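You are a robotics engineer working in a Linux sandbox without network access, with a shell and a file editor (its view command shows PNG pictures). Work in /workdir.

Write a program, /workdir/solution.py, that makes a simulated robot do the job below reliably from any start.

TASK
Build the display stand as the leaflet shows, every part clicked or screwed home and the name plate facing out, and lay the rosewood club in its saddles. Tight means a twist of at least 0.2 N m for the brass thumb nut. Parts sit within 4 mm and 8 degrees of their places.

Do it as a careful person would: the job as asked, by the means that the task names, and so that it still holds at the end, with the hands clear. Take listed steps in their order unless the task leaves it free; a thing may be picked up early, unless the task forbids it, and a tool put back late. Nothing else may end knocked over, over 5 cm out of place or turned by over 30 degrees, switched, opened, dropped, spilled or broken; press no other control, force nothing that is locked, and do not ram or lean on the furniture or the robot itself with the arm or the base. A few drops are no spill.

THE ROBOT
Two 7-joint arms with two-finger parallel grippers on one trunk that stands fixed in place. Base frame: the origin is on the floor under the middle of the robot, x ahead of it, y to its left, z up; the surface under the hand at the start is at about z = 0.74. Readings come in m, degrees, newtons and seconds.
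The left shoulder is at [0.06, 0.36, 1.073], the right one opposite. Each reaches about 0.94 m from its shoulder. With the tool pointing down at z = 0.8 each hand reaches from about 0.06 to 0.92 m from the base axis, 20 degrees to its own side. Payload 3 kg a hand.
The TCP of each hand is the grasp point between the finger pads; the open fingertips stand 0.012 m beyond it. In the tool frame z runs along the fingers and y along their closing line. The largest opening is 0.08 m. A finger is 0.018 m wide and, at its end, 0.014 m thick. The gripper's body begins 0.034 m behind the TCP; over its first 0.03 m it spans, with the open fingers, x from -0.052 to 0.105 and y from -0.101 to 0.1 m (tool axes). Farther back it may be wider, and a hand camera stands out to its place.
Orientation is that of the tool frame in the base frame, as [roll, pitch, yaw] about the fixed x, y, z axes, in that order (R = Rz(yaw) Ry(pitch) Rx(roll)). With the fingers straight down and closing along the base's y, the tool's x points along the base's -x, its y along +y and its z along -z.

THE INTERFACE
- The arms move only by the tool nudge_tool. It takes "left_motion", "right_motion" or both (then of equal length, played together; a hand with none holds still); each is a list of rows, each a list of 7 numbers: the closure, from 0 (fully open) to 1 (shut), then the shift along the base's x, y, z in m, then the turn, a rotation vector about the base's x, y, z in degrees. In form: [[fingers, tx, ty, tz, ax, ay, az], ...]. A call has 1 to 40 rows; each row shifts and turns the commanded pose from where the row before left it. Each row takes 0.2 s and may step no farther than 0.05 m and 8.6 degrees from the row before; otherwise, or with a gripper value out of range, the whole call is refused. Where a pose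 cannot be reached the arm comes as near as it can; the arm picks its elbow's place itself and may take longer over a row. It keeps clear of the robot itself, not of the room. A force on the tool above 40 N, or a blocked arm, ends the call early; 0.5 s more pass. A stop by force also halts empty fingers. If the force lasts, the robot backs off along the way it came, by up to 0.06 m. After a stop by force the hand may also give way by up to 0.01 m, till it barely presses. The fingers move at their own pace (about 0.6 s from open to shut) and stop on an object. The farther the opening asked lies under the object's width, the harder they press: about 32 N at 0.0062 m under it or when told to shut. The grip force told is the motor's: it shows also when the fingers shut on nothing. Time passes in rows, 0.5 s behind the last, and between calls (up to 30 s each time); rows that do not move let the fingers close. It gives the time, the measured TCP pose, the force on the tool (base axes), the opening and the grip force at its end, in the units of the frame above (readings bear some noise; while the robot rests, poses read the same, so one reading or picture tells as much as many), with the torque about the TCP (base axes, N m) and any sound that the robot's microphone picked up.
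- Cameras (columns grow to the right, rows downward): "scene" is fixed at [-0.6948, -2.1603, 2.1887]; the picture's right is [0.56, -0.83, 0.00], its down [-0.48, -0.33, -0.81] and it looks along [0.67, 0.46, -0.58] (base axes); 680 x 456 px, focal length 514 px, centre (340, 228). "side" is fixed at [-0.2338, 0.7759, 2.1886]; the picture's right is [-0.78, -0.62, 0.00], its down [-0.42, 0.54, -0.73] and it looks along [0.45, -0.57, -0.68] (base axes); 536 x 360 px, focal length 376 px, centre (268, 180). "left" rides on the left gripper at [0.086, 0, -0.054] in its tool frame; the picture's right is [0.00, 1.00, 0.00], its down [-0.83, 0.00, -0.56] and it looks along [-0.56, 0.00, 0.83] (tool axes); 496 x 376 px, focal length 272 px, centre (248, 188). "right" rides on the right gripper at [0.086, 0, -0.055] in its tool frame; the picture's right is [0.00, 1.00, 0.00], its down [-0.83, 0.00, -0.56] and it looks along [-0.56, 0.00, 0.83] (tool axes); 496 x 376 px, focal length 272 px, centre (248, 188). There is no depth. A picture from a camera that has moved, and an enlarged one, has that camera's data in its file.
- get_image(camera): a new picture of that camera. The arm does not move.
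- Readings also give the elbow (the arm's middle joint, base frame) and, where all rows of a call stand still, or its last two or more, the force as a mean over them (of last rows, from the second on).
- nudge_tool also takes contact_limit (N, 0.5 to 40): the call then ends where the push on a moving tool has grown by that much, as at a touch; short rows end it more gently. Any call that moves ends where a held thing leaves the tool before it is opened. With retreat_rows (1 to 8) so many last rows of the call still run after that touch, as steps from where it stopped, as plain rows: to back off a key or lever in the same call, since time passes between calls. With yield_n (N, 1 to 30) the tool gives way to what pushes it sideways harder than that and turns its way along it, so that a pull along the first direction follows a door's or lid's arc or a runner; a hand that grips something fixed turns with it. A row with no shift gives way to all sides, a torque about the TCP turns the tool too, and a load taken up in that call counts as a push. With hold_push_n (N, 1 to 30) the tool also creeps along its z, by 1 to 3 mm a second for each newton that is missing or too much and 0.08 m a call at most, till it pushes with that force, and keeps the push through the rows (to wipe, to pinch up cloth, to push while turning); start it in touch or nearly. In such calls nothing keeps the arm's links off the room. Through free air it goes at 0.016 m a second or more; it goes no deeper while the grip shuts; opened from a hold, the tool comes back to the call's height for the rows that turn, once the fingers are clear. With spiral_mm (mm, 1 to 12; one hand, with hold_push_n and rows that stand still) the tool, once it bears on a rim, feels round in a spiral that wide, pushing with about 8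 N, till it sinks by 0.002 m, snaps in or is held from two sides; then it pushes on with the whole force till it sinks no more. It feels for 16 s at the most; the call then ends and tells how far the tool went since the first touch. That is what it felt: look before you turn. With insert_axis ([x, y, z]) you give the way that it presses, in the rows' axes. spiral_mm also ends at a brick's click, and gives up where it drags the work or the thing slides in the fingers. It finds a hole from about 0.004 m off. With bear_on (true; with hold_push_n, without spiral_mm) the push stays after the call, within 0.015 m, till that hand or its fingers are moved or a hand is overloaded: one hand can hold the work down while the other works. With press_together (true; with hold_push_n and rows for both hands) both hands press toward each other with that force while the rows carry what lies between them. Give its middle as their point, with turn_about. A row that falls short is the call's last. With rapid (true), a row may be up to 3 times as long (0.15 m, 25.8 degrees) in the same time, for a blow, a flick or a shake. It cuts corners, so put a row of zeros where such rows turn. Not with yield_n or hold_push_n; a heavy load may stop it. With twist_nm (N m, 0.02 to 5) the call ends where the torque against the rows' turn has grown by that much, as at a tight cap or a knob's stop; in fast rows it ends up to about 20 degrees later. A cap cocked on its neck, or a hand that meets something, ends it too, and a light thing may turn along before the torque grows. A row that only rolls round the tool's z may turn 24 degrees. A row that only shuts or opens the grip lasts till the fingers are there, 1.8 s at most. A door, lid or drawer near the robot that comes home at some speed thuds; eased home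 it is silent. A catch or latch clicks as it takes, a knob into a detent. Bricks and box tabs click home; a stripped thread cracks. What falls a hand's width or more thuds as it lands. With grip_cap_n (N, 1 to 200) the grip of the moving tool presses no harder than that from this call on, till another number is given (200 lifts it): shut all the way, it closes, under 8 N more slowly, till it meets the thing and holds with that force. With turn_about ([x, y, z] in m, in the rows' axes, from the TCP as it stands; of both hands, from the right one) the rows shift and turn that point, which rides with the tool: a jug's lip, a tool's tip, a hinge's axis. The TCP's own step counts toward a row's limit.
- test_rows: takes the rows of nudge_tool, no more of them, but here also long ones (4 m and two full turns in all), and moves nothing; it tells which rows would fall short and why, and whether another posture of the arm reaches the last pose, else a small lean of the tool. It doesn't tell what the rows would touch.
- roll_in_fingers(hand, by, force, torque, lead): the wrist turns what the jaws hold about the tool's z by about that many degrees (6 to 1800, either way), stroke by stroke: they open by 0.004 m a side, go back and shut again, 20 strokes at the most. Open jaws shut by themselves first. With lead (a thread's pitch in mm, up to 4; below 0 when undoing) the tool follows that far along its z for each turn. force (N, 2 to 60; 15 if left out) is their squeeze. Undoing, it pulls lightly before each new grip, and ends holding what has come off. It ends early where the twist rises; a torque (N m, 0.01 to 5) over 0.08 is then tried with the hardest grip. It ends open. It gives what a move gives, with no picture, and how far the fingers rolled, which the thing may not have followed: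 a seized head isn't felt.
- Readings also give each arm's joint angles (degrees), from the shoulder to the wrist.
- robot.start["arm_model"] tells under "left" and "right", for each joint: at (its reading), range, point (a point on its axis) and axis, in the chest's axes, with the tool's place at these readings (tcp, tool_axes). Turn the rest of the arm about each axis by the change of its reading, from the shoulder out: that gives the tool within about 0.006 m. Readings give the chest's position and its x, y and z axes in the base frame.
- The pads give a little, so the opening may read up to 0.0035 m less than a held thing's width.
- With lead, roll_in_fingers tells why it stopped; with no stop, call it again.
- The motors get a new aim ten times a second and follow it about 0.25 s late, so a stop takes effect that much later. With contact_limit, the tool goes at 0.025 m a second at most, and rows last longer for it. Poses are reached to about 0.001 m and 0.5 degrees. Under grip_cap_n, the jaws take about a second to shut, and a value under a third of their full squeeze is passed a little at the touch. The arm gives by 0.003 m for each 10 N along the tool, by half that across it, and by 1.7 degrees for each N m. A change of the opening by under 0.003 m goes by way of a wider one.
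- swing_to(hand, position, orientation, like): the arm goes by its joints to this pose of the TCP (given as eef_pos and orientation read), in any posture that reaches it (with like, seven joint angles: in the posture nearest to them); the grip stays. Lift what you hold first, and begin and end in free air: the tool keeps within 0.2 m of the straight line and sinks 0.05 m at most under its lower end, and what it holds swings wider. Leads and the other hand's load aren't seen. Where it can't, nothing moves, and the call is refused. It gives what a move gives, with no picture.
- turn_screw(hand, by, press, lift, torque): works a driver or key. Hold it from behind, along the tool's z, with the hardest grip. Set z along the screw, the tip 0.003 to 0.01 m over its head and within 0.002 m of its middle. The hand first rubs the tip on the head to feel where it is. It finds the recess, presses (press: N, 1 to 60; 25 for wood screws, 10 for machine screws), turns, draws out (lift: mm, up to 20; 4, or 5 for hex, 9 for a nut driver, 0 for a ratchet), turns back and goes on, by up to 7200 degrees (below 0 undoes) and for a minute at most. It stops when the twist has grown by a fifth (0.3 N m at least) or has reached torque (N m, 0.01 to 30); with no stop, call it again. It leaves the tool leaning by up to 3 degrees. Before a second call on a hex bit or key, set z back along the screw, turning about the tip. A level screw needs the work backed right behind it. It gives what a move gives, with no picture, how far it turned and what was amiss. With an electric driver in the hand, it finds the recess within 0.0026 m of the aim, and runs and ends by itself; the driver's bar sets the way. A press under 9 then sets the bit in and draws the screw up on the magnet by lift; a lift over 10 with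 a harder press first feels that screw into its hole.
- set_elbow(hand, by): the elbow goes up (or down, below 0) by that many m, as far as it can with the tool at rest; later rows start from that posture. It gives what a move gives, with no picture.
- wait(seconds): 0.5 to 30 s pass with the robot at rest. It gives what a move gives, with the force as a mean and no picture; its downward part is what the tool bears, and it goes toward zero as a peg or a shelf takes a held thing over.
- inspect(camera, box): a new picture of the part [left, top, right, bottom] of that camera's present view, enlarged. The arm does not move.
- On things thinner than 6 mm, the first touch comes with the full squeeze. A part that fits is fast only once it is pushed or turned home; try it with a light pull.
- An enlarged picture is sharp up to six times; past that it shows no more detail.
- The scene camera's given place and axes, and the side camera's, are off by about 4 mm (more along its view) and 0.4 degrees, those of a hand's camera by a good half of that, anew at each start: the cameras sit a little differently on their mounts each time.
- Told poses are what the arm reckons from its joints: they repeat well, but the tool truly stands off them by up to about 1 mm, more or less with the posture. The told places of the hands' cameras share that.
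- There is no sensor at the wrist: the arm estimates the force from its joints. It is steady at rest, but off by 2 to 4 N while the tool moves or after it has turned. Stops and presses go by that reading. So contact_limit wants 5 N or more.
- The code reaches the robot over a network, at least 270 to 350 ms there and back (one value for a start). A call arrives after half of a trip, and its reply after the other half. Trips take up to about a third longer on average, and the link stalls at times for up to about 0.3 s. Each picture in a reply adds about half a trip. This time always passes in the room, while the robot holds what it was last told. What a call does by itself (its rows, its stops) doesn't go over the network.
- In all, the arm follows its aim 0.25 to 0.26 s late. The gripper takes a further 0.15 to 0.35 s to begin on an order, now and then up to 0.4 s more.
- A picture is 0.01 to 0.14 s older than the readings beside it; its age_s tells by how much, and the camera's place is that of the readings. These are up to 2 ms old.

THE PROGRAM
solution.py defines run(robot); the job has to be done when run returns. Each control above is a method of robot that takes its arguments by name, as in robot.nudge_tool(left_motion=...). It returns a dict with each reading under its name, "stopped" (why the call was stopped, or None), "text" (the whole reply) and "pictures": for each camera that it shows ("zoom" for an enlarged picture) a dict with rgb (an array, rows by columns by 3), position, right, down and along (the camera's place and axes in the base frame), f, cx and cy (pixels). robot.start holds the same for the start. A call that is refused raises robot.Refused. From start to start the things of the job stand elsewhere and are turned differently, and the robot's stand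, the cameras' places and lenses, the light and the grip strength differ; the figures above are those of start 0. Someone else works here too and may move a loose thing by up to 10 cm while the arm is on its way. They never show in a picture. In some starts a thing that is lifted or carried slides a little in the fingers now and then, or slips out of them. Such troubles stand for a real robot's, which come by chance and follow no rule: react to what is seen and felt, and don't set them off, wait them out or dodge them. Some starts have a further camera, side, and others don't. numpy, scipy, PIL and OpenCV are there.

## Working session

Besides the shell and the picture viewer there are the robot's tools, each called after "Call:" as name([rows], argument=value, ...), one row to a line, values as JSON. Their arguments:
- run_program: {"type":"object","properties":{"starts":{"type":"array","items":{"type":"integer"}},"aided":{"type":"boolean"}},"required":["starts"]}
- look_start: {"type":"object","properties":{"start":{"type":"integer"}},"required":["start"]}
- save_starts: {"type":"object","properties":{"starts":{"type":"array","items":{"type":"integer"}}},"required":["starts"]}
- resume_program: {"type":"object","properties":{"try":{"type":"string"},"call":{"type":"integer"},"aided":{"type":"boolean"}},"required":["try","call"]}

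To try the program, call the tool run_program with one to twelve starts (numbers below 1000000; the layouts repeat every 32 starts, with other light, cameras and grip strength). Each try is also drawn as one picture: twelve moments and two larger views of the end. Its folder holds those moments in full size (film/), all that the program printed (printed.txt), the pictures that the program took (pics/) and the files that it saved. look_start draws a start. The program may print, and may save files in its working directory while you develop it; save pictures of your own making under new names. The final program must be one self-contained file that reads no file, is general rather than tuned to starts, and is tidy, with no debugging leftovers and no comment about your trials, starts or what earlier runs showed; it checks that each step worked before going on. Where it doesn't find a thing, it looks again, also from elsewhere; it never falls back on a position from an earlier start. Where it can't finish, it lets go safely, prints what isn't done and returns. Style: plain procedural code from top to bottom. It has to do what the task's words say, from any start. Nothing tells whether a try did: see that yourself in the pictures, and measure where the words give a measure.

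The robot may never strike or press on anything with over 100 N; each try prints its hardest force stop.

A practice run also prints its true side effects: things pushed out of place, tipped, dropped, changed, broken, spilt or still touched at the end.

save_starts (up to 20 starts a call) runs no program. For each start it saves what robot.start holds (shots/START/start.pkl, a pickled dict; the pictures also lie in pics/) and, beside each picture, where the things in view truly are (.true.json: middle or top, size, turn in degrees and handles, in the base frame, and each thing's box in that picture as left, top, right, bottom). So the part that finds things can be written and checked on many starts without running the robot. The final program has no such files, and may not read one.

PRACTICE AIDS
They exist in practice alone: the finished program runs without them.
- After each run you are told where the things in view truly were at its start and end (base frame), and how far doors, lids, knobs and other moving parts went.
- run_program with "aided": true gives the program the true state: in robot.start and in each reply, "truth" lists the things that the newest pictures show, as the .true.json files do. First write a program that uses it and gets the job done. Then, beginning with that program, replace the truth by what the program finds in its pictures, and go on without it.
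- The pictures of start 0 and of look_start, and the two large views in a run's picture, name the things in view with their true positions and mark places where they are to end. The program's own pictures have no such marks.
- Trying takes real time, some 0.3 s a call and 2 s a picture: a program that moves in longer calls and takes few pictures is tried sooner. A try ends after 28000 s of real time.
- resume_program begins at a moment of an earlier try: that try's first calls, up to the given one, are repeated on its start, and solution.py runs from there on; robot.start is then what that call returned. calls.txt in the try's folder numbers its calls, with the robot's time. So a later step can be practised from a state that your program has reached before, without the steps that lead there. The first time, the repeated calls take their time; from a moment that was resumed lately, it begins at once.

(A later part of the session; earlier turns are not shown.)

```bash
cd /workdir && cat src/e_finding.py
```

```text
# ---------------------------------------------------------------- finding things on the table

def make_chart(views, low, high, cell_size):
    """A top view of the table between two corners, whose layers are worked out when they are first needed."""
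    xs, ys = (np.arange(low[axis], high[axis], cell_size) for axis in (0, 1))
    grid, parts = np.stack(np.meshgrid(xs, ys), -1), []
    points = np.dstack([grid, np.full(grid.shape[:2], cell['table'] + 0.02)])
    for view in views:
        rays = view['pose'][:3, 3] - points
        distance = np.linalg.norm(rays, axis=-1)
        rows, columns = np.nonzero(in_view(view, project(view, points), -30) & (rays[..., 2] > 0.45 * distance))
        if len(rows) > 50:
            window = slice(rows.min(), rows.max() + 1), slice(columns.min(), columns.max() + 1)
            blur = 0.35 * cell_size * view['f'] / np.median(distance[window])
            if blur > 1.5:
                view = dict(view, image=cv2.GaussianBlur(view['image'], (0, 0), blur))
            parts.append((view, window, (rays[..., 2] / distance ** 3)[window].astype(np.float32)))
    return dict(parts=parts, size=cell_size, grid=grid, layers={}, sheets={})


def seen_on_plane(chart, height):
    """For each view: its window of the chart, what it shows of a level plane there, and how well it shows it."""
    for view, window, weight in chart['parts']:
        lens = np.array([[view['f'], 0, view['centre'][0] - 0.5], [0, view['f'], view['centre'][1] - 0.5], [0, 0, 1]])
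        plane = np.c_[np.eye(3, 2) * chart['size'], np.r_[chart['grid'][window][0, 0], height] - view['pose'][:3, 3]]
        warp = dict(M=lens @ view['pose'][:3, :3].T @ plane, dsize=weight.shape[::-1], flags=cv2.WARP_INVERSE_MAP | 1)
        clear = cv2.erode(cv2.warpPerspective(view['clear'].astype(np.float32), **warp), np.ones((3, 3)))
        yield window, cv2.warpPerspective(view['image'], **warp), weight * (clear > 0.99)


def layer(chart, level):
    """The plane so many cells above the table, over all views: its colours, and the cosine and sine of twice the
    angle of its edges."""
    if level not in chart['layers']:
        sums, channels = np.zeros((*chart['grid'].shape[:2], 6), np.float32), np.ones((1, 3), np.float32)
        for window, top, weight in seen_on_plane(chart, cell['table'] + level * chart['size']):
            dx, dy = cv2.Sobel(top, -1, 1, 0, scale=1 / 8), cv2.Sobel(top, -1, 0, 1, scale=1 / 8)
            cos, sin = cv2.transform(dy * dy - dx * dx, channels), cv2.transform(-2 * dx * dy, channels)
            norm = cv2.magnitude(cos, sin) + 0.16 * cv2.transform(top, channels) + 9
            sums[window] += np.dstack([top, cos / norm, sin / norm, np.ones_like(norm)]) * weight[..., None]
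        chart['layers'][level] = (sums[..., :5] / (sums[..., 5:] + 1e-3)).astype(np.float16)
    return chart['layers'][level].astype(np.float32)


def evidence(chart, level, sought):
    """For each cell, from -64 to 64, how well it shows a stuff, or an edge that runs at so many times 15 degrees."""
    plane = layer(chart, level)
    if sought in COLOURS:
        return -64 * np.minimum(tint_error(plane[..., :3], sought), 1)
    return 64 * (plane[..., 3] * np.cos(sought * np.pi / 6) + plane[..., 4] * np.sin(sought * np.pi / 6))


def match_pattern(chart, points, sought, pad):
    """For each cell, the mean evidence for a pattern of points laid there."""
    cells, sheets = np.round(points / chart['size']).astype(int), chart['sheets']
    rows, columns = chart['grid'].shape[:2]
    common = (cells[:, 2] == cells[:, 2, None]).mean(1) > (0.05 if rows * columns > 20000 else 0)
    pattern = {(*place, what) for place, what, use in zip(cells.tolist(), sought, common) if use}
    score = np.zeros((rows, columns), np.int16)
    for x, y, level, what in pattern:
        if (level, what, pad) not in sheets:
            sheets[level, what, pad] = np.pad(evidence(chart, level, what).astype(np.int16), pad)
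        score += sheets[level, what, pad][pad + y:pad + y + rows, pad + x:pad + x + columns]
    return score / np.float32(64 * len(pattern))


def peaks(chart, merit, count, radius):
    """The highest cells of a map over the chart that lie at least so many cells apart."""
    merit = merit.copy()
    for _ in range(count):
        peak = np.unravel_index(merit.argmax(), merit.shape)
        yield peak
        merit[np.linalg.norm(chart['grid'] - chart['grid'][peak], axis=-1) < radius * chart['size']] = -np.inf


def candidates(chart, model, count, rest, floors, colour=0.5):
    """The likeliest poses, with their scores, of a shape that lies as at rest, with any yaw, on one of the floors."""
    places, tangents = outline(model, rest, 10 * UP)
    step, pad = min(12, np.degrees((3 if colour else 4.5) * chart['size'] / span(model))), int(span(model) / chart['size']) + 2
    options = [frame(floor * MM * UP, turn('z', yaw)) @ rest for floor in floors
               for yaw in np.arange(0, 360 if lean(rest) % 180 else model['period'] or 1, step)]
    best, choice = np.full(chart['grid'].shape[:2], -1, np.float32), np.zeros(chart['grid'].shape[:2], int)
    for number, pose in enumerate(options):
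        ways = np.round(heading(pose[:3, :3] @ tangents.T) / 15).astype(int) % 12
        score = match_pattern(chart, carry_points(pose, places), ways.tolist(), pad)
        if colour:
            stuffs = itertools.repeat(model['stuff'])
            score += colour * match_pattern(chart, carry_points(pose, model['marks']), stuffs, pad)
        choice[score > best] = number
        best = np.maximum(best, score)
    return [(shifted(options[choice[peak]], np.r_[chart['grid'][peak], cell['table']]), float(best[peak]))
            for peak in peaks(chart, best, count, 6)]


def find_table_top(views):
    """The outline of the table: the largest patch of its wood, less the darker shelf and sides that show below."""
    chart = make_chart(views, (0.1, -1), (1.3, 1), 0.004)
    colours = layer(chart, 0)[..., :3]
    wood = cv2.morphologyEx((tint_error(colours, 'table top') < 0.2).astype(np.uint8), cv2.MORPH_OPEN, np.ones((4, 4)))
    _, patches, sizes, _ = cv2.connectedComponentsWithStats(cv2.dilate(wood, np.ones((9, 9))))
    around = patches == 1 + sizes[1:, cv2.CC_STAT_AREA].argmax()
    places, slopes = chart['grid'][around], np.dstack(np.gradient(colours[..., 1])[::-1])[around]
    top = places[wood[around] > 0]
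    for side, fringe in (0, 0.13), (90, 0.07), (-90, 0.07):
        borders = []
        for inward in turn('z', side + np.arange(-5, 5.1, 0.5)[:, None])[:, :2, 0]:
            depths = (places @ inward).min() + np.arange(0, fringe, 0.004)
            steps = np.histogram(places @ inward, depths + 1e-4, weights=slopes @ inward)[0]
            borders.append((steps.max(), inward, depths[steps.argmax() + 1]))
        _, inward, depth = max(borders, key=lambda border: border[0])
        top = top[top @ inward > depth]
    return cv2.convexHull(top.astype(np.float32))


def from_table_edge(place):
    return cv2.pointPolygonTest(cell['table top'], (float(place[0]), float(place[1])), True)


def nudges_for(model):
    """Further poses to begin a fit from: shifted ones for an angular shape, turned ones for a lettered round one."""
    if model['lathe']:
        return [frame(rotation=turn('z', spin)) for spin in range(30, model['period'], 30)]
    return [frame(np.array(offset) * MM) for offset in ((5, 0, 0), (-5, 0, 0), (0, 6, 0), (0, -6, 0))]


def spin_doubt(model):
    return np.degrees(0.006 / span(model)) if model['period'] else 0.01


def faces_front(plate, views, others):
    """Whether the lettering is on the plate's front, going by the face that shows best in any of the views."""
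    best, answer = 0, False
    for side, view in itertools.product((-1, 1), views):
        face = carry_points(plate['pose'], spots(range(-48, 49, 2), (3 * side,), range(16, 37, 4)))
        free, ray = in_sight(view, face, others).reshape(49, 6), view['pose'][:3, 3] - face.mean(0)
        quality = side * ray @ plate['pose'][:3, 1] / (ray @ ray) * free.mean()
        if quality > best and free.mean() > 0.3:
            grey = sample(view['image'], project(view, face).reshape(49, 6, 2)).mean(2)
            contrast = np.abs(np.diff(grey, axis=0))[free[1:] & free[:-1]].mean() / grey[free].mean()
            best, answer = quality, (contrast > 0.02) == (side < 0)
    return answer


def floors_at(place, others, radius):
    """The heights above the table, in mm, of the surfaces round a place; the widest ones come first."""
    across = np.linspace(-radius, radius, 7)
    columns = spots(across, across, np.arange(0.5, 100)) + (*place[:2], cell['table'])
    filled = distance_from(others, columns, 0.002).reshape(49, 100) < 0
    heights, counts = np.unique((filled * np.arange(1, 101)).max(1), return_counts=True)
    return heights[np.argsort(-counts)]


def set_on_floor(thing):
    """Puts an upright thing at just the height of the table or of a tray's floor, if it is near that."""
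    in_tray = floors_at(middle(thing), [other for other in others_than(thing) if 'tray' in other['kind']], 0)[0] > 0
    floor = cell['table'] + thing['model']['floors'][-1 if in_tray else 0] * MM
    if abs(thing['pose'][2, 3] - floor) < 0.0035:
        thing['pose'][2, 3] = floor


def appraise(thing, views, others):
    """Fits a likely upright thing to the nearest of the views, and rates how well it shows in them."""
    model, probes = thing['model'], np.vstack([middle(thing), corners(thing)])
    views = sorted((view for view in views if in_view(view, project(view, probes)).sum() > 1),
                   key=lambda view: np.linalg.norm(view['pose'][:3, 3] - probes[0]))[:5 if span(model) < 0.1 else 8]
    doubt, nudges = (4, 4, 2, 0.01, 0.01, spin_doubt(model)), [] if model['lathe'] else nudges_for(model)
    thing['pose'], share = fit(thing, views, others, doubt, (4, 2.5, 1.5), nudges)
    backward = thing['kind'] == 'plate' and not faces_front(thing, views, others)
    return share - 0.3 * colour_error(thing, views, others) - 0.3 * backward


def overlaps(thing, others, share):
    """Whether over this share of a thing would lie within or under the others; trays only count among themselves."""
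    inner = carry_points(thing['pose'], body_points(thing['model']))
    rivals = [other for other in others if ('tray' in other['kind']) == ('tray' in thing['kind'])]
    return any(np.mean(distance_from(rivals, inner + rise * UP) < -0.001) > share for rise in (0, 0.007))


def upright_things(chart, views, kind, count):
    """Things of a kind that may stand upright on the table, each with its rating."""
    model, rated = SHAPES[kind], []
    for pose, score in candidates(chart, model, count, frame(), model['floors']):
        for flip in (0, 180) if model['period'] == 360 else (0,):
            thing = make_thing(kind, pose @ frame(rotation=turn('z', flip)))
            rated.append((appraise(thing, views, cell['things']) + 0.3 * score, thing))
            thing['note'] = (round(score, 2), round(rated[-1][0], 2), cell.get('seen'))  # DEV
    cell['rated'] = cell.get('rated', []) + rated  # DEV
    return [(rating, thing) for rating, thing in rated if from_table_edge(middle(thing)) > -0.01]


def cell_size_for(kind):
    return 0.004 if span(SHAPES[kind]) > 0.15 else 0.002


def table_chart(views, cell_size):
    outline_points = cell['table top'][:, 0]
    return make_chart(views, outline_points.min(0) - 0.02, outline_points.max(0) + 0.02, cell_size)


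def search(views, wanted):
    """Looks all over the table for the kinds listed, large ones first, and takes in the things that it finds."""
    found = []
    for size in 0.004, 0.002:
        kinds = [kind for kind in dict.fromkeys(wanted) if cell_size_for(kind) == size]
        chart = table_chart(views, size) if kinds else None
        rated = [entry for kind in kinds for entry in upright_things(chart, views, kind, 5 + 2 * wanted.count(kind))]
        for rating, thing in sorted(rated, key=lambda entry: -entry[0]):
            lacking = wanted.count(thing['kind']) > sum(other['kind'] == thing['kind'] for other in found)
            if rating > 0.4 and lacking and not overlaps(thing, cell['things'], 0.12):
                found.append(thing)
                cell['things'].append(thing)
    return found


def leanings(model):
    """Rotations that, with any yaw after them, give all the ways in which a shape may come to lie."""
    if model['lathe']:
        return [turn('x', roll) for roll in range(0, 181, 15)]
    if span(model) < 0.1:
        tipped = itertools.product(range(0, 180, 30), np.arange(22.5, 180, 22.5))
        return [turn('zx', angles) for angles in [(0, 0), (0, 180), *tipped]]
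    rolls = np.arange(-45, 46, 22.5) if model['stuff'] == 'red leather' else np.arange(0, 360, 22.5)
    return [turn('xy', angles) for angles in itertools.product(rolls, np.degrees(np.arange(-2, 3) * 0.012 / span(model)))]


def refined(kind, pose, views):
    """Fits a part that may lean to close views; gives its merit, the share of its edges that show, and the part."""
    part, others, model = make_thing(kind, pose), cell['things'], SHAPES[kind]
    tilt = np.degrees(0.006 / span(model))
    for doubt, reaches, nudges in ((4, 4, 4, 8, tilt, spin_doubt(model)), (4, 3, 2), ()), (
            (2, 2, 2, 4, tilt / 2, spin_doubt(model)), (2.5, 1.5, 1, 0.7), nudges_for(model) if model['lathe'] else ()):
        part['pose'], share = fit(part, views, others, doubt, reaches, nudges)
    sunk = part['pose'][2, 3] - at_rest(model, part['pose'][:3, :3])[2, 3] < cell['table'] - 0.002
    count = edge_count(part, views, others)
    if sunk or count < 25 * len(views) or overlaps(part, others, 0.45):
        share = 0
    return (share - 0.3) * count, share, part


def recognise(kind, views, place, guess=None):
    """The part of this kind that close views show near a place, however it lies; None if they show none."""
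    model, flips = SHAPES[kind], () if guess is None else (0, 180) if kind == 'plate' else (0,)
    fits = [refined(kind, guess @ frame(rotation=turn('z', flip)), views) for flip in flips]
    if all(share < 0.6 for _, share, _ in fits):
        half = span(model) * 0.6 + 0.03
        chart = make_chart(views, place[:2] - half, place[:2] + half, cell_size_for(kind))
        floors = floors_at(place, cell['things'], 25)[:3]
        rough = [candidates(chart, model, 1, at_rest(model, rotation), [floor], colour=0)[0]
                 for rotation in leanings(model) for floor in floors]
        fits += [refined(kind, pose, views) for pose, _ in sorted(rough, key=lambda entry: -entry[1])[:20]]
    merit, share, part = max(fits, key=lambda entry: entry[0])
    cell['fits'] = fits  # DEV
    note('recognise', make_thing(kind, part['pose'] if guess is None else guess), part['pose'], share, merit, views)  # DEV
    return part if share > 0.45 else None


def without_known_things(view):
    """The view with the parts that are known, loose or mounted, masked out."""
    clear = view['clear'].astype(np.uint8)
    mounted = [make_thing(kind, cell['stand']['pose'] @ frame(np.array(foot) * MM)) for kind, foot, _ in cell['done']]
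    for thing in mounted + [thing for thing in cell['things'] if 'widths' in thing['model']]:
        if thing['kind'] not in ('panel', 'club'):
            pixels = project(view, corners(thing, 0.001)).clip(-5000, 5000)
            cv2.fillConvexPoly(clear, cv2.convexHull(pixels.astype(np.int32)), 0)
    return dict(view, clear=clear > 0)


def changed_places(before, after, count):
    """The places at which the later views show the most edges that the earlier ones don't."""
    charts = [table_chart([without_known_things(view) for view in views], 0.002) for views in (before, after)]
    fresh = 0
    for level in 2, 5, 8, 16:
        old, new = (np.linalg.norm(layer(chart, level)[..., 3:], axis=-1) for chart in charts)
        fresh = np.maximum(fresh, cv2.GaussianBlur(np.maximum(new - cv2.dilate(old, np.ones((3, 3))), 0), (0, 0), 6))
    cell['fresh'] = fresh  # DEV
    on_table = cv2.fillConvexPoly(0 * fresh, ((cell['table top'] - charts[0]['grid'][0, 0]) / 0.002).astype(np.int32), 1)
    return [np.r_[charts[0]['grid'][peak], cell['table']] for peak in peaks(charts[0], fresh * on_table, count, 22)]
```

```bash
cd /workdir && cat src/f_planning.py
```

```text
# ---------------------------------------------------------------- planning grips and ways

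# Boxes round a finger (from its pad outward) and round the rest of the hand: two corners and a spacing, in mm.
FINGER_BOXES = [((-9, 0, -8), (9, 14.5, 12), 4), ((-10, 7, -20), (10, 22, -8), 6), ((-12, 8, -34), (12, 29, -20), 6)]
BODY_BOXES = [((-32, -101, -70), (32, 101, -34), 9), ((-52, -18, -70), (105, 18, -34), 9),
              ((-55, -100, -130), (105, 100, -100), 30), ((-60, -60, -300), (60, 60, -130), 40)]
FINGER, HAND_BODY = (np.vstack([skin(*box) for box in boxes]) for boxes in (FINGER_BOXES, BODY_BOXES))
SLACK = 0.009  # how much wider than a part the fingers open
DETOUR = 0.4  # the cost of setting a part down on the way


def other_hand(hand):
    return HANDS[1 - HANDS.index(hand)]


def finger_points(gap):
    finger = FINGER + (0, gap / 2, 0)
    return np.vstack([finger, finger * (1, -1, 1)])


def hand_points(gap):
    return np.vstack([finger_points(gap), HAND_BODY])


def hand_as_thing(pose, gap):
    boxes = [np.array(box[:2]) for box in BODY_BOXES]
    boxes += [(np.array(box[:2]) + (0, gap / 2 / MM, 0)) * (1, side, 1) for box in FINGER_BOXES for side in (-1, 1)]
    solids = [np.r_[box.mean(0), np.ptp(box, axis=0) / 2, 0, 0] * MM for box in boxes]
    return dict(kind='hand', model=shape([np.zeros((0, 13))], solids, None, None, 360), pose=pose)


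def room_for(points, obstacles):
    """1 where the points have room all round, though they may be just above a floor; 0 where they touch."""
    sunk = min(distance_from(obstacles, points, 0.001).min(), points[:, 2].min() - cell['table'])
    return min((sunk + 0.002) / 0.001, distance_from(obstacles, points + 0.006 * UP, 0.006).min() / 0.006)


def raised(pose):
    """The pose from which the empty hand passes over all but the leaflet."""
    standing = [thing for thing in cell['things'] if thing['kind'] != 'leaflet' and 'held' not in thing]
    ceiling = max([corners(thing)[:, 2].max() for thing in standing] + [cell['table'] + 0.08])
    lowest = carry_points(pose, hand_points(0.04))[:, 2].min()
    return shifted(pose, max(ceiling + 0.018 - lowest, 0) * UP)


def make_grip(pose, width, cost):
    """A grip: the tool's pose in the part's frame, the part's width there (given in mm), and how awkward it is."""
    return dict(pose=pose, width=width * MM, cost=cost)


def clears_palm(model, grip):
    return distance_to(model['solids'], carry_points(grip['pose'], HAND_BODY[HAND_BODY[:, 2] > -0.05])).min() > 0.003


def grips(part):
    """The ways to hold a part so that it can be put in its seat, plain ones first."""
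    model, found = part['model'], []
    tilts = [(pitch, 0) for pitch in range(-50, 51, 10)]
    tilts += list(itertools.product((-20, 0, 20), (-16, -8, 8, 16))) if part['kind'] == 'club' else []
    for (rank, handle), (yaw, width), (pitch, roll) in itertools.product(
            enumerate(model['handles']), model['widths'].items(), tilts):
        pose = tool_pose(np.array(handle) * MM, yaw, pitch, roll)
        tips = carry_points(pose, finger_points(width * MM + SLACK))
        pose = shifted(pose, (pose[2, 3] - 0.012 - tips[:, 2].min()) * UP)
        found.append(make_grip(pose, width, (pitch / 42) ** 2 + (roll / 25) ** 2 + 0.06 * rank))
    return sorted((grip for grip in found if clears_palm(model, grip)), key=lambda grip: grip['cost'])


def was_refused(hand, place):
    return any(hand == other and apart(place, pose) < 0.006 and np.linalg.norm(turn_between(place, pose)) < 8
               for other, pose in cell['refused'])


def best_stance(hand, grip, pose, period, obstacles):
    """Of the turns that leave a part at this pose the same, the one that suits the grip best, with its rating."""
    options = []
    for spin in range(0, 360, period or 15):
        turned = pose @ frame(rotation=turn('z', spin))
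        place = turned @ grip['pose']
        ease = min(1.6 - 3 * abs(place[2, 1]), (-place[2, 2] - 0.1) / 0.3)
        if ease > 0 and reach_margin(hand, place) > 0 and not was_refused(hand, place):
            options.append((min(ease, arm_ease(hand, place)), turned))
    best = 0, None
    for ease, turned in sorted(options, key=lambda option: -option[0]):
        if ease > best[0]:
            place = turned @ grip['pose']
            room = room_for(carry_points(place, hand_points(grip['width'] + SLACK)), obstacles)
            rating = min(ease, room, arm_ease(hand, raised(place)) if room > best[0] else 0)
            best = max(best, (rating, turned), key=lambda entry: entry[0])
    return best


def obstacles_for(part, pose):
    return [thing for thing in others_than(part) if distance_from([thing], pose[None, :3, 3], 0.3)[0] < 0.27]


def stances(part, pose, choice, period, only=None):
    """For each hand and each of the grips that can hold the part at this pose: the cost, and the pose turned to suit."""
    obstacles, found = obstacles_for(part, pose), {}
    for (number, grip), hand in itertools.product(enumerate(choice), HANDS):
        if only is None or (hand, number) in only:
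            rating, turned = best_stance(hand, grip, pose, period, obstacles)
            if rating > 0:
                found[hand, number] = dict(cost=2 * (1 - rating) ** 2 + grip['cost'] / 2, pose=turned, grip=grip)
    return found


def best_move(part, sources, targets):
    """A plan: the part, the hand and its grip, the part's poses before and after, and how it is to rest meanwhile."""
    plans = [dict(part=part, hand=key[0], grip=sources[key]['grip'], source=sources[key]['pose'], rest=np.eye(3),
                  target=targets[key]['pose'], cost=sources[key]['cost'] + targets[key]['cost'])
             for key in sources if key in targets]
    return min(plans, key=lambda plan: plan['cost'], default=dict(cost=np.inf))


def free_spots(part, count, rest):
    """Poses on the bare table where the part, turned by rest and any yaw, could wait; those in easy reach first."""
    low, high = cell['table top'][:, 0].min(0), cell['table top'][:, 0].max(0)
    places = spots(*(np.arange(a, b, 7) for a, b in zip(low / MM, high / MM)), (cell['table'] / MM + 6,))
    from_edge = np.array([from_table_edge(place) for place in places])
    reach = [np.linalg.norm(places[:, :2] - cell['shoulder'][hand][:2], axis=1) for hand in HANDS]
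    merit = np.minimum(distance_from(others_than(part), places, 0.07), 1.3 * from_edge)
    merit -= np.maximum(np.maximum(*reach) - 0.72, 0) / 3 + np.maximum(0.36 - np.minimum(*reach), 0) / 3
    body, resting = body_points(part['model'], 8), at_rest(part['model'], rest)
    for _ in range(count):
        place = places[merit.argmax()]
        merit[np.linalg.norm(places - place, axis=1) < 0.05] = -np.inf
        for yaw in range(0, 360 if lean(resting) > 1 else part['model']['period'] or 1, 45):
            pose = frame((*place[:2], cell['table']), turn('z', yaw)) @ resting
            points = carry_points(pose, body)
            if distance_from(others_than(part), points).min() > 0.008 and min(map(from_table_edge, points[::3])) > 0.004:
                yield pose


def resting_places(part, hand, grip, rest, least):
    """The free spots at which the hand can put the part down with at least this rating."""
    period = 360 if lean(frame(rotation=rest)) > 1 else part['model']['period']
    for spot in free_spots(part, 16, rest):
        rating, pose = best_stance(hand, grip, spot, period, obstacles_for(part, spot))
        if rating > least:
            yield pose


def choose_plan(parts, seat):
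    """The best way to bring one of the parts to the seat, or else to a spot from where it can go there."""
    best = dict(cost=np.inf)
    for part in parts:
        choice, period = grips(part), part['model']['period']
        sources, targets = stances(part, part['pose'], choice, period), stances(part, seat, choice, period)
        for target in targets.values():
            target['cost'] += target['grip']['cost'] + 3 * (part['kind'] == 'nut' and target['grip']['cost'] > 0)
        best = min(best, dict(best_move(part, sources, targets), aim='seat'), key=lambda plan: plan['cost'])
        least = sum(min((stance['cost'] for stance in end.values()), default=np.inf) for end in (sources, targets))
        for spot in free_spots(part, 14, np.eye(3)):
            if best['cost'] <= least + DETOUR + 0.1:
                break
            between = stances(part, spot, choice, period, sources.keys() | targets.keys())
            first = best_move(part, sources, between)
            cost = first['cost'] + DETOUR + best_move(part, between, targets)['cost']
            best = min(best, dict(first, aim='table', cost=cost), key=lambda plan: plan['cost'])
    return best if best['cost'] < np.inf else None


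def loose_grips(part):
    """Grips from all sides for a part that has fallen over, or lies too close to something."""
    model, upward, found = part['model'], part['pose'][2, :3], []
    level = heading(upward) if model['lathe'] else 0
    yaws = dict.fromkeys(range(0, 180, 30), model['widths'][0]) if model['lathe'] else model['widths']
    clamps = [(turn('z', level + yaw)[:, 1], width) for yaw, width in yaws.items() if yaw < 180]
    thickness = np.ptp(model['bounds'][:, 2]) / MM
    for (across, width), waist in itertools.product(clamps + [(UP, thickness)] * (thickness < 45), model['waists']):
        if abs(across @ upward) > 0.45:
            continue
        down = unit(across * (across @ upward) - upward)
        for side, pitch, back in itertools.product((-1, 1), range(-60, 61, 10), (0, 4, 8)):
            rotation = np.transpose([np.cross(side * across, down), side * across, down]) @ turn('y', pitch)
            pose = frame((waist - back * rotation[:, 2]) * MM, rotation)
            found.append(make_grip(pose, width, (pitch / 60) ** 2 + (back / 14) ** 2))
    return [grip for grip in found if clears_palm(model, grip)]


def toppling_plans(part, hand, grip):
    """Ways to turn the part about the fingers' closing line and put it down so that it falls back on its foot."""
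    across, points = grip['pose'][:3, 1], carry_points(grip['pose'], hand_points(grip['width'] + SLACK))
    for residual in range(-part['model']['steady'], part['model']['steady'] + 1, 10) if abs(across[2]) < 0.1 else ():
        rest = Rotation.from_rotvec(across * residual, degrees=True).as_matrix()
        place = at_rest(part['model'], rest)
        if carry_points(place, points)[:, 2].min() > 0.001 and (place @ grip['pose'])[2, 2] < -0.25:
            yield dict(rest=rest, cost=(residual / 40) ** 2 + 1 + (place @ grip['pose'])[2, 2])


def taking_grips(part, grip):
    """The grips by which the other hand can take the part from this one, to stand it upright."""
    giver = hand_as_thing(grip['pose'], grip['width'] + SLACK)
    for other in grips(part):
        for spin in range(0, 360, part['model']['period'] or 30) if other['cost'] < 0.6 else ():
            pose = frame(rotation=turn('z', spin)) @ other['pose']
            if pose[:3, 2] @ grip['pose'][:3, 2] < 0.1:
                points = carry_points(pose, hand_points(other['width'] + SLACK))
                if all(distance_from([giver], points - back * pose[:3, 2], 0.01).min() > 0.004 for back in (0, 0.015)):
                    yield dict(other, pose=pose)


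def meeting_pose(part, giver, given, taken):
    """A pose of the part in the air before the robot at which both hands hold it with ease, or None."""
    between = unit(taken['pose'][:3, 2] - given['pose'][:3, 2])
    aligned = Rotation.align_vectors([(0, SIDE[giver], 0)], [between])[0].as_matrix()
    best = 0.4, None
    for angle in range(0, 360, 15):
        rotation = turn('y', angle) @ aligned
        pose = frame((0.42, 0, cell['table'] + 0.3) - rotation @ part['model']['bounds'].mean(0), rotation)
        tools = [(giver, pose @ given['pose']), (other_hand(giver), pose @ taken['pose'])]
        if not any(was_refused(*entry) for entry in tools):
            rating = min(min(arm_ease(hand, place), 0.8) - place[2, 2] for hand, place in tools)
            best = max(best, (rating, pose), key=lambda entry: entry[0])
    return best[1]


def righting_plan(part):
    """A way to stand a fallen part up: by turning the wrist, or with the other hand, or first to move it clear."""
    found = stances(part, part['pose'], loose_grips(part), 360)
    picks = [dict(stance, part=part, hand=hand, source=part['pose'], rest=part['pose'][:3, :3], aim='table')
             for (hand, _), stance in sorted(found.items(), key=lambda entry: entry[1]['cost'])]
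    topples = [dict(pick, rest=plan['rest'], cost=pick['cost'] + plan['cost'])
               for pick in picks for plan in toppling_plans(part, pick['hand'], pick['grip'])]
    for plan in sorted(topples, key=lambda plan: plan['cost'])[:12]:
        for target in resting_places(part, plan['hand'], plan['grip'], plan['rest'], 0.5):
            return dict(plan, target=target)
    for pick in picks[:150] if lean(part['pose']) > 60 else ():
        for taken in itertools.islice(taking_grips(part, pick['grip']), 6):
            target = meeting_pose(part, pick['hand'], pick['grip'], taken)
            if target is not None:
                return dict(pick, aim='other hand', target=target, taken=taken)
    for pick in picks[:12]:
        for target in resting_places(part, pick['hand'], pick['grip'], pick['rest'], 0.3):
            return dict(pick, target=target)
    return None


def route(hand, start, goal):
    """The poses by which the empty hand goes up and across to above goal, round the leaflet and its shoulder."""
    ends = raised(start), raised(goal)
    first, last = (np.r_[pose[:3, 3], tool_angles(hand, pose)] for pose in ends)
    points, leaflets = hand_points(WIDEST)[::5], things_of('leaflet')
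    best = -np.inf, None
    for share, radius in [(0.5, None), *itertools.product((0.5, 0.2, 0.8), (0.55, 0.45, 0.38))]:
        via = first + (last - first) * share
        if radius:
            via[:2] = cell['shoulder'][hand][:2] + radius * unit(via[:2] - cell['shoulder'][hand][:2])
        stops = np.vstack([np.linspace(first, via, 7), np.linspace(via, last, 7)])
        path = [tool_pose(stop[:3], *stop[3:]) for stop in stops]
        rating = min(min(arm_ease(hand, pose) + 0.3, distance_from(leaflets, carry_points(pose, points)).min() / 0.03)
                     for pose in path)
        if rating > best[0] + 0.05:
            best = rating, [path[7]] if radius else []
        if rating > 0.95:
            break
    return [ends[0], *best[1], ends[1]]


def map_cells(points):
    """The column and row of the height map under each of the points."""
    return np.clip((points[..., :2] + (0.2, 1.2)) / 0.004, 0, (399, 599)).astype(np.int32)


def height_map(things):
    """For cells of 4 mm: the top of the tallest of the things within 12 mm, or else a little over the table."""
    heights = np.full((600, 400), cell['table'] + 0.006, np.float32)
    boxes = [carry_points(thing['pose'], solid[:3] + FOOTPRINT * (solid[3:6] + solid[7]))
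             for thing in things for solid in thing['model']['solids']]
    for box in sorted(boxes, key=lambda box: box[:, 2].max()):
        cv2.fillConvexPoly(heights, cv2.convexHull(map_cells(box)), float(box[:, 2].max()))
    return cv2.dilate(heights, cv2.getStructuringElement(cv2.MORPH_ELLIPSE, (7, 7)))


def low_route(hand, start, goal, part, grip):
    """The poses by which a part is carried to above goal: just over what is in the way, and off the table's edge."""
    heights, load = height_map(others_than(part)), carry_points(inverse(grip['pose']), body_points(part['model'], 9))
    points, arms = np.vstack([load, hand_points(grip['width'])[::3]]), np.linalg.norm(load, axis=1)
    margins = 0.012 + 0.08 * np.r_[arms, np.zeros(len(points) - len(load))]
    first, last = (np.r_[pose[:3, 3], tool_angles(hand, pose)] for pose in (start, goal))
    across, options = unit(np.cross(UP, (last - first)[:3])), []
    for share, aside in [(0.5, 0), *itertools.product((0.2, 0.5, 0.8), (-0.18, -0.12, -0.06, 0.06, 0.12, 0.18))]:
        via, stops = first + (last - first) * share + np.r_[aside * across, 0, 0, 0], [first]
        for begin, end in (first, via), (via, last):
            sweep = np.radians(np.linalg.norm((end - begin)[3:])) * max(arms.max(), 0.1)
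            stops += list(np.linspace(begin, end, int((np.linalg.norm((end - begin)[:2]) + sweep) / 0.012) + 2)[1:])
        path = [tool_pose((*stop[:2], 0), *stop[3:]) for stop in stops]
        placed = np.array([carry_points(pose, points) for pose in path])
        columns, rows = np.moveaxis(map_cells(placed), -1, 0)
        levels = (heights[rows, columns] + margins - placed[..., 2]).max(1)
        levels[[0, -1]] = np.maximum(levels[[0, -1]], (first[2], last[2]))
        steps = np.arange(len(path))
        levels = (levels - 0.01 * np.maximum(np.abs(steps - steps[:, None]) - 1, 0)).max(1)
        path = [shifted(pose, level * UP) for pose, level in zip(path, levels)]
        fall = levels + placed[:, :len(load), 2].min(1) - cell['table']
        brink = np.exp(-np.array([max(from_table_edge(stop), 0) for stop in stops]) / 0.06)
        strain = sum(max(0.5 - arm_ease(hand, pose), 0) ** 2 for pose in path[::3])
        options.append((fall @ (1 + 5 * brink) + 20 * strain, path))
    return min(options, key=lambda option: option[0])[1]


def vantage_poses(place, size):
    """A hand, and poses from which its camera sees a thing of this size at a place from three different sides."""
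    options = {hand: [] for hand in HANDS}
    for yaw, (back, pitch) in itertools.product(range(0, 360, 20), ((-0.04, -20), (0.03, 5), (0.08, 15), (0.14, 30))):
        away = np.array([-back, 0, 0.11]) * max(1, size / 0.17)
        pose = raised(tool_pose(place + turn('z', yaw) @ away, yaw, pitch))
        eye = carry_points(pose, cell['mount']['left'][:3, 3])
        sight_line = np.linspace(place + 0.015 * UP, eye, 30)[2:]
        if (distance_from(cell['things'], sight_line, 0.001).min() > 0
                and distance_from(things_of('leaflet'), carry_points(pose, hand_points(WIDEST)[::3])).min() > 0.02):
            for hand in HANDS:
                if arm_ease(hand, pose) > 0.8:
                    options[hand].append((pose, unit(eye - place)))
    hand = max(HANDS, key=lambda hand: len(options[hand]))
    trios = itertools.combinations(options[hand][::len(options[hand]) // 30 + 1], min(3, len(options[hand])))
    best = max(trios, key=lambda trio: min((-a[1] @ b[1] for a, b in itertools.combinations(trio, 2)), default=0)
               - 1.5 * sum(abs(ray[2] - 0.8) for _, ray in trio))
    return hand, sorted((pose for pose, _ in best), key=lambda pose: tool_angles(hand, pose)[0])
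```

```bash
cd /workdir && cat src/g_looking.py
```

```text
# ---------------------------------------------------------------- getting about, and looking

FIXTURES = ['plinth', 'leaflet', 'brass tray', 'pillar tray']
NEAR_ROWS = (0.42, -22), (0.56, -15)


def park(hand):
    """Takes an arm out of the other's way, and brings its elbow back on top."""
    rest = tool_pose((0.36, 0.6 * SIDE[hand], 1.02), 0)
    if apart(tool(hand), rest) > 0.02:
        move(hand, *route(hand, tool(hand), rest), pace=0.049, settle=0)
    if np.abs(reading(hand, 'joint angles')[[2, 4]]).max() > 25 or apart(tool(hand), rest) > 0.02:
        try:
            command('swing_to', hand=hand, position=rest[:3, 3].tolist(), orientation=[180, 0, 180],
                    like=[-39, -15, 0, 140, 0, 55, -39])
        except cell['robot'].Refused:
            print('    refused swing')  # DEV
            move(hand, rest)


def travel(hand, goal):
    """Takes the empty hand to above the goal."""
    park(other_hand(hand))
    return move(hand, *route(hand, tool(hand), goal))


def lookouts(rows):
    """The hands and poses from which the table is surveyed, for rows of x and pitch."""
    return [(hand, tool_pose((x, y * SIDE[hand], cell['table'] + 0.23), 0, pitch)) for hand in HANDS
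            for number, (x, pitch) in enumerate(rows) for y in (0.54, 0.32, 0.1)[::1 - 2 * (number % 2)]]


def tour(stops):
    views = []
    for hand, pose in stops:
        ask_gap(hand, WIDEST)
        travel(hand, pose)
        views.append(dict(take_view(hand), stop=(hand, pose)))
    return views


def find_plinth(views):
    """Finds the table's outline and the plinth in the views, or else in further ones; tells whether it has."""
    for rows in ((0.62, 0),), ((0.5, -5), (0.62, -15)), None:
        cell['table top'] = find_table_top(views)
        if search(views, ['plinth']):
            cell['stand'] = things_of('plinth')[0]
            return True
        if rows:
            views += tour(lookouts(rows))
    return False


def survey():
    """Sets up both cameras and finds all things of the job; tells whether the plinth was among them."""
    for hand in HANDS:
        park(hand)
    cell['overview'] = views = []
    for hand in HANDS:
        stops = [stop for stop in lookouts(NEAR_ROWS) if stop[0] == hand]
        for _, pose in stops[1:4]:
            travel(hand, pose)
            if calibrate(hand) > 0.8:
                break
        views += tour(stops)
    if not find_plinth(views):
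        return False
    views += tour(lookouts([(min(cell['stand']['pose'][0, 3] + 0.11, 0.76), -5)])[::-1])
    cell['table top'] = find_table_top(views)
    search(views, FIXTURES[1:] + [kind for kind, _, _ in STEPS])
    cell['table'] += np.median([min(thing['pose'][2, 3] - cell['table'] - np.array(thing['model']['floors']) * MM, key=abs)
                                for thing in cell['things']])
    for thing in cell['things']:
        set_on_floor(thing)
    report()  # DEV
    return True


def survey_again():
    """Goes round the lookouts once more, and takes note where a large thing has been moved; gives the views."""
    views = tour(sorted((view['stop'] for view in cell['overview']), key=lambda stop: stop[0]))
    for kind in FIXTURES + ['club']:
        known = [thing for thing in things_of(kind) if 'held' not in thing]
        rest, cell['things'] = cell['things'], others_than(*known)
        found = search(views, [kind]) if known or kind in FIXTURES else []
        cell['things'] = rest + found * (not known)
        for thing, fresh in zip(known, found):
            print('    again', kind, (fresh['pose'] - thing['pose'])[:3, 3] * 1e3, fresh['note'][:2])  # DEV
            if kind == 'plinth' and thing['pose'][:3, 0] @ fresh['pose'][:3, 0] < 0:
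                fresh['pose'] = fresh['pose'] @ frame(rotation=turn('z', 180))
            if apart(thing['pose'], fresh['pose']) > 0.004 or abs(turn_between(thing['pose'], fresh['pose'])[2]) > 1:
                thing['pose'] = fresh['pose']
                set_on_floor(thing)
    return views


def examine(kind, place, guess=None):
    """Looks at a place from three sides, and takes in a part of this kind that lies there; gives it or None."""
    model, views = SHAPES[kind], []
    place = np.r_[place[:2], cell['table'] + floors_at(place, cell['things'], 0)[0] * MM + 0.01]
    hand, poses = vantage_poses(place, span(model))
    for pose in poses:
        ask_gap(hand, WIDEST)
        travel(hand, pose)
        around = place + FOOTPRINT * (span(model) * 0.6 + 0.025) * (1, 1, 0.4)
        views.append(take_view(hand, around))
        if kind == 'club' and guess is not None:
            views += [take_view(hand, carry_points(guess, end[:3]) + 0.05 * FOOTPRINT) for end in model['solids'][[0, -1]]]
    part = recognise(kind, views, place, guess) if views else None
    print('! examine', kind, place[:2], part and (part['pose'][:3, 3], round(lean(part['pose']))))  # DEV
    if part:
        part['examined'] = True
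        cell['things'].append(part)
    return part


def look_for(kind):
    """Surveys the table for a part that has gone astray, and examines the likely places; tells whether it is found."""
    views = survey_again()
    changed, seen = changed_places(cell['overview'], views, 8), []
    for more in None, ((0.36, -10), (0.66, 10)):
        views += tour(lookouts(more)) if more else []
        rated = upright_things(table_chart(views, cell_size_for(kind)), views, kind, 8)
        rated = sorted((entry for entry in rated if not overlaps(entry[1], cell['things'], 0.3)), key=lambda entry: -entry[0])
        likely = [middle(thing) for rating, thing in rated if rating > 0.6]
        for place in likely + changed + [middle(thing) for _, thing in rated[:4]]:
            if all(np.linalg.norm((place - other)[:2]) > 0.015 for other in seen):
                seen.append(place)
                if examine(kind, place):
                    return True
    return False


def find_again(part, place, guess=None):
    """Gives up what is known of a part's pose and looks for it, first at this place."""
    cell['things'] = others_than(part)
    found = examine(part['kind'], place, guess)
    if not found:
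        look_for(part['kind'])
    return found


def still_there(hand, part):
    """Takes a close picture of a part at rest and corrects its pose; tells whether it is in the picture."""
    model, views = part['model'], [take_view(hand, corners(part, 0.012))]
    doubt, nudges = (4, 4, 0.3, 0.01, 0.01, spin_doubt(model)), nudges_for(model)
    if lean(part['pose']) > 1 or part['kind'] == 'club':
        doubt, nudges = (1, 1, 1, 0.5, 0.5, spin_doubt(model) / 4), []
    pose, share = fit(part, views, others_than(part), doubt, (5, 3, 1.5, 1), nudges)
    note('look', part, pose, share, share, views)  # DEV
    if share > 0.45:
        part['pose'] = pose
    return share > (0.2 if 'faint' in part else 0.45)


def sight_stand(views):
    """Corrects the pose of the stand; tells whether it is in the pictures."""
    stand = cell['stand']
    if edge_count(stand, views, others_than(stand)) < 150:
        return True
    level = frame((*stand['pose'][:2, 3], cell['table'] + 0.024), turn('z', heading(stand['pose'][:3, 0])))
    doubt, reaches = (5, 5, 0.7, 0.2, 0.2, 1.5), (7, 4, 2.5, 1.5, 1)
    pose, share = fit(dict(stand, pose=level), views, others_than(stand), doubt, reaches)
    note('stand', stand, pose, share, share, views)  # DEV
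    if share > 0.3:
        stand['pose'] = pose
    return share > 0.3


def sight_held(part, view, hidden_behind=()):
    """Corrects the pose of a part in the fingers, where it may have slid down or swung about their closing line."""
    grasp, others, spin = tool(part['hand']), others_than(part) + list(hidden_behind), spin_doubt(part['model'])
    if part['kind'] == 'club':  # so near the camera that it fills the picture
        return
    pose, share = fit(part, [view], others, (2, 2, 0.7, 1, 1, min(spin, 1)), (4, 2.5, 1.5, 1, 0.7))
    slides = [inverse(part['pose']) @ shifted(grasp, -slide * MM * UP) @ frame(rotation=turn('y', swing)) @ part['held']
              for slide, swing in itertools.product((0, 3, 6, 9), (0, -6, 6, -12, 12))]
    slid, better = fit(part, [view], others, (2, 2, 2, 3, 3, min(spin, 3)), (3, 2, 1.2, 0.7), slides * (share < 0.7))
    if better > max(share + 0.12, 0.4):
        print('! SLID', part['kind'], round(share, 2), round(better, 2))  # DEV
        pose, share = slid, better
    note('held', part, pose, share, share, [view])  # DEV
    if share > 0.25:
        part['pose'], part['held'] = pose, inverse(grasp) @ pose
```

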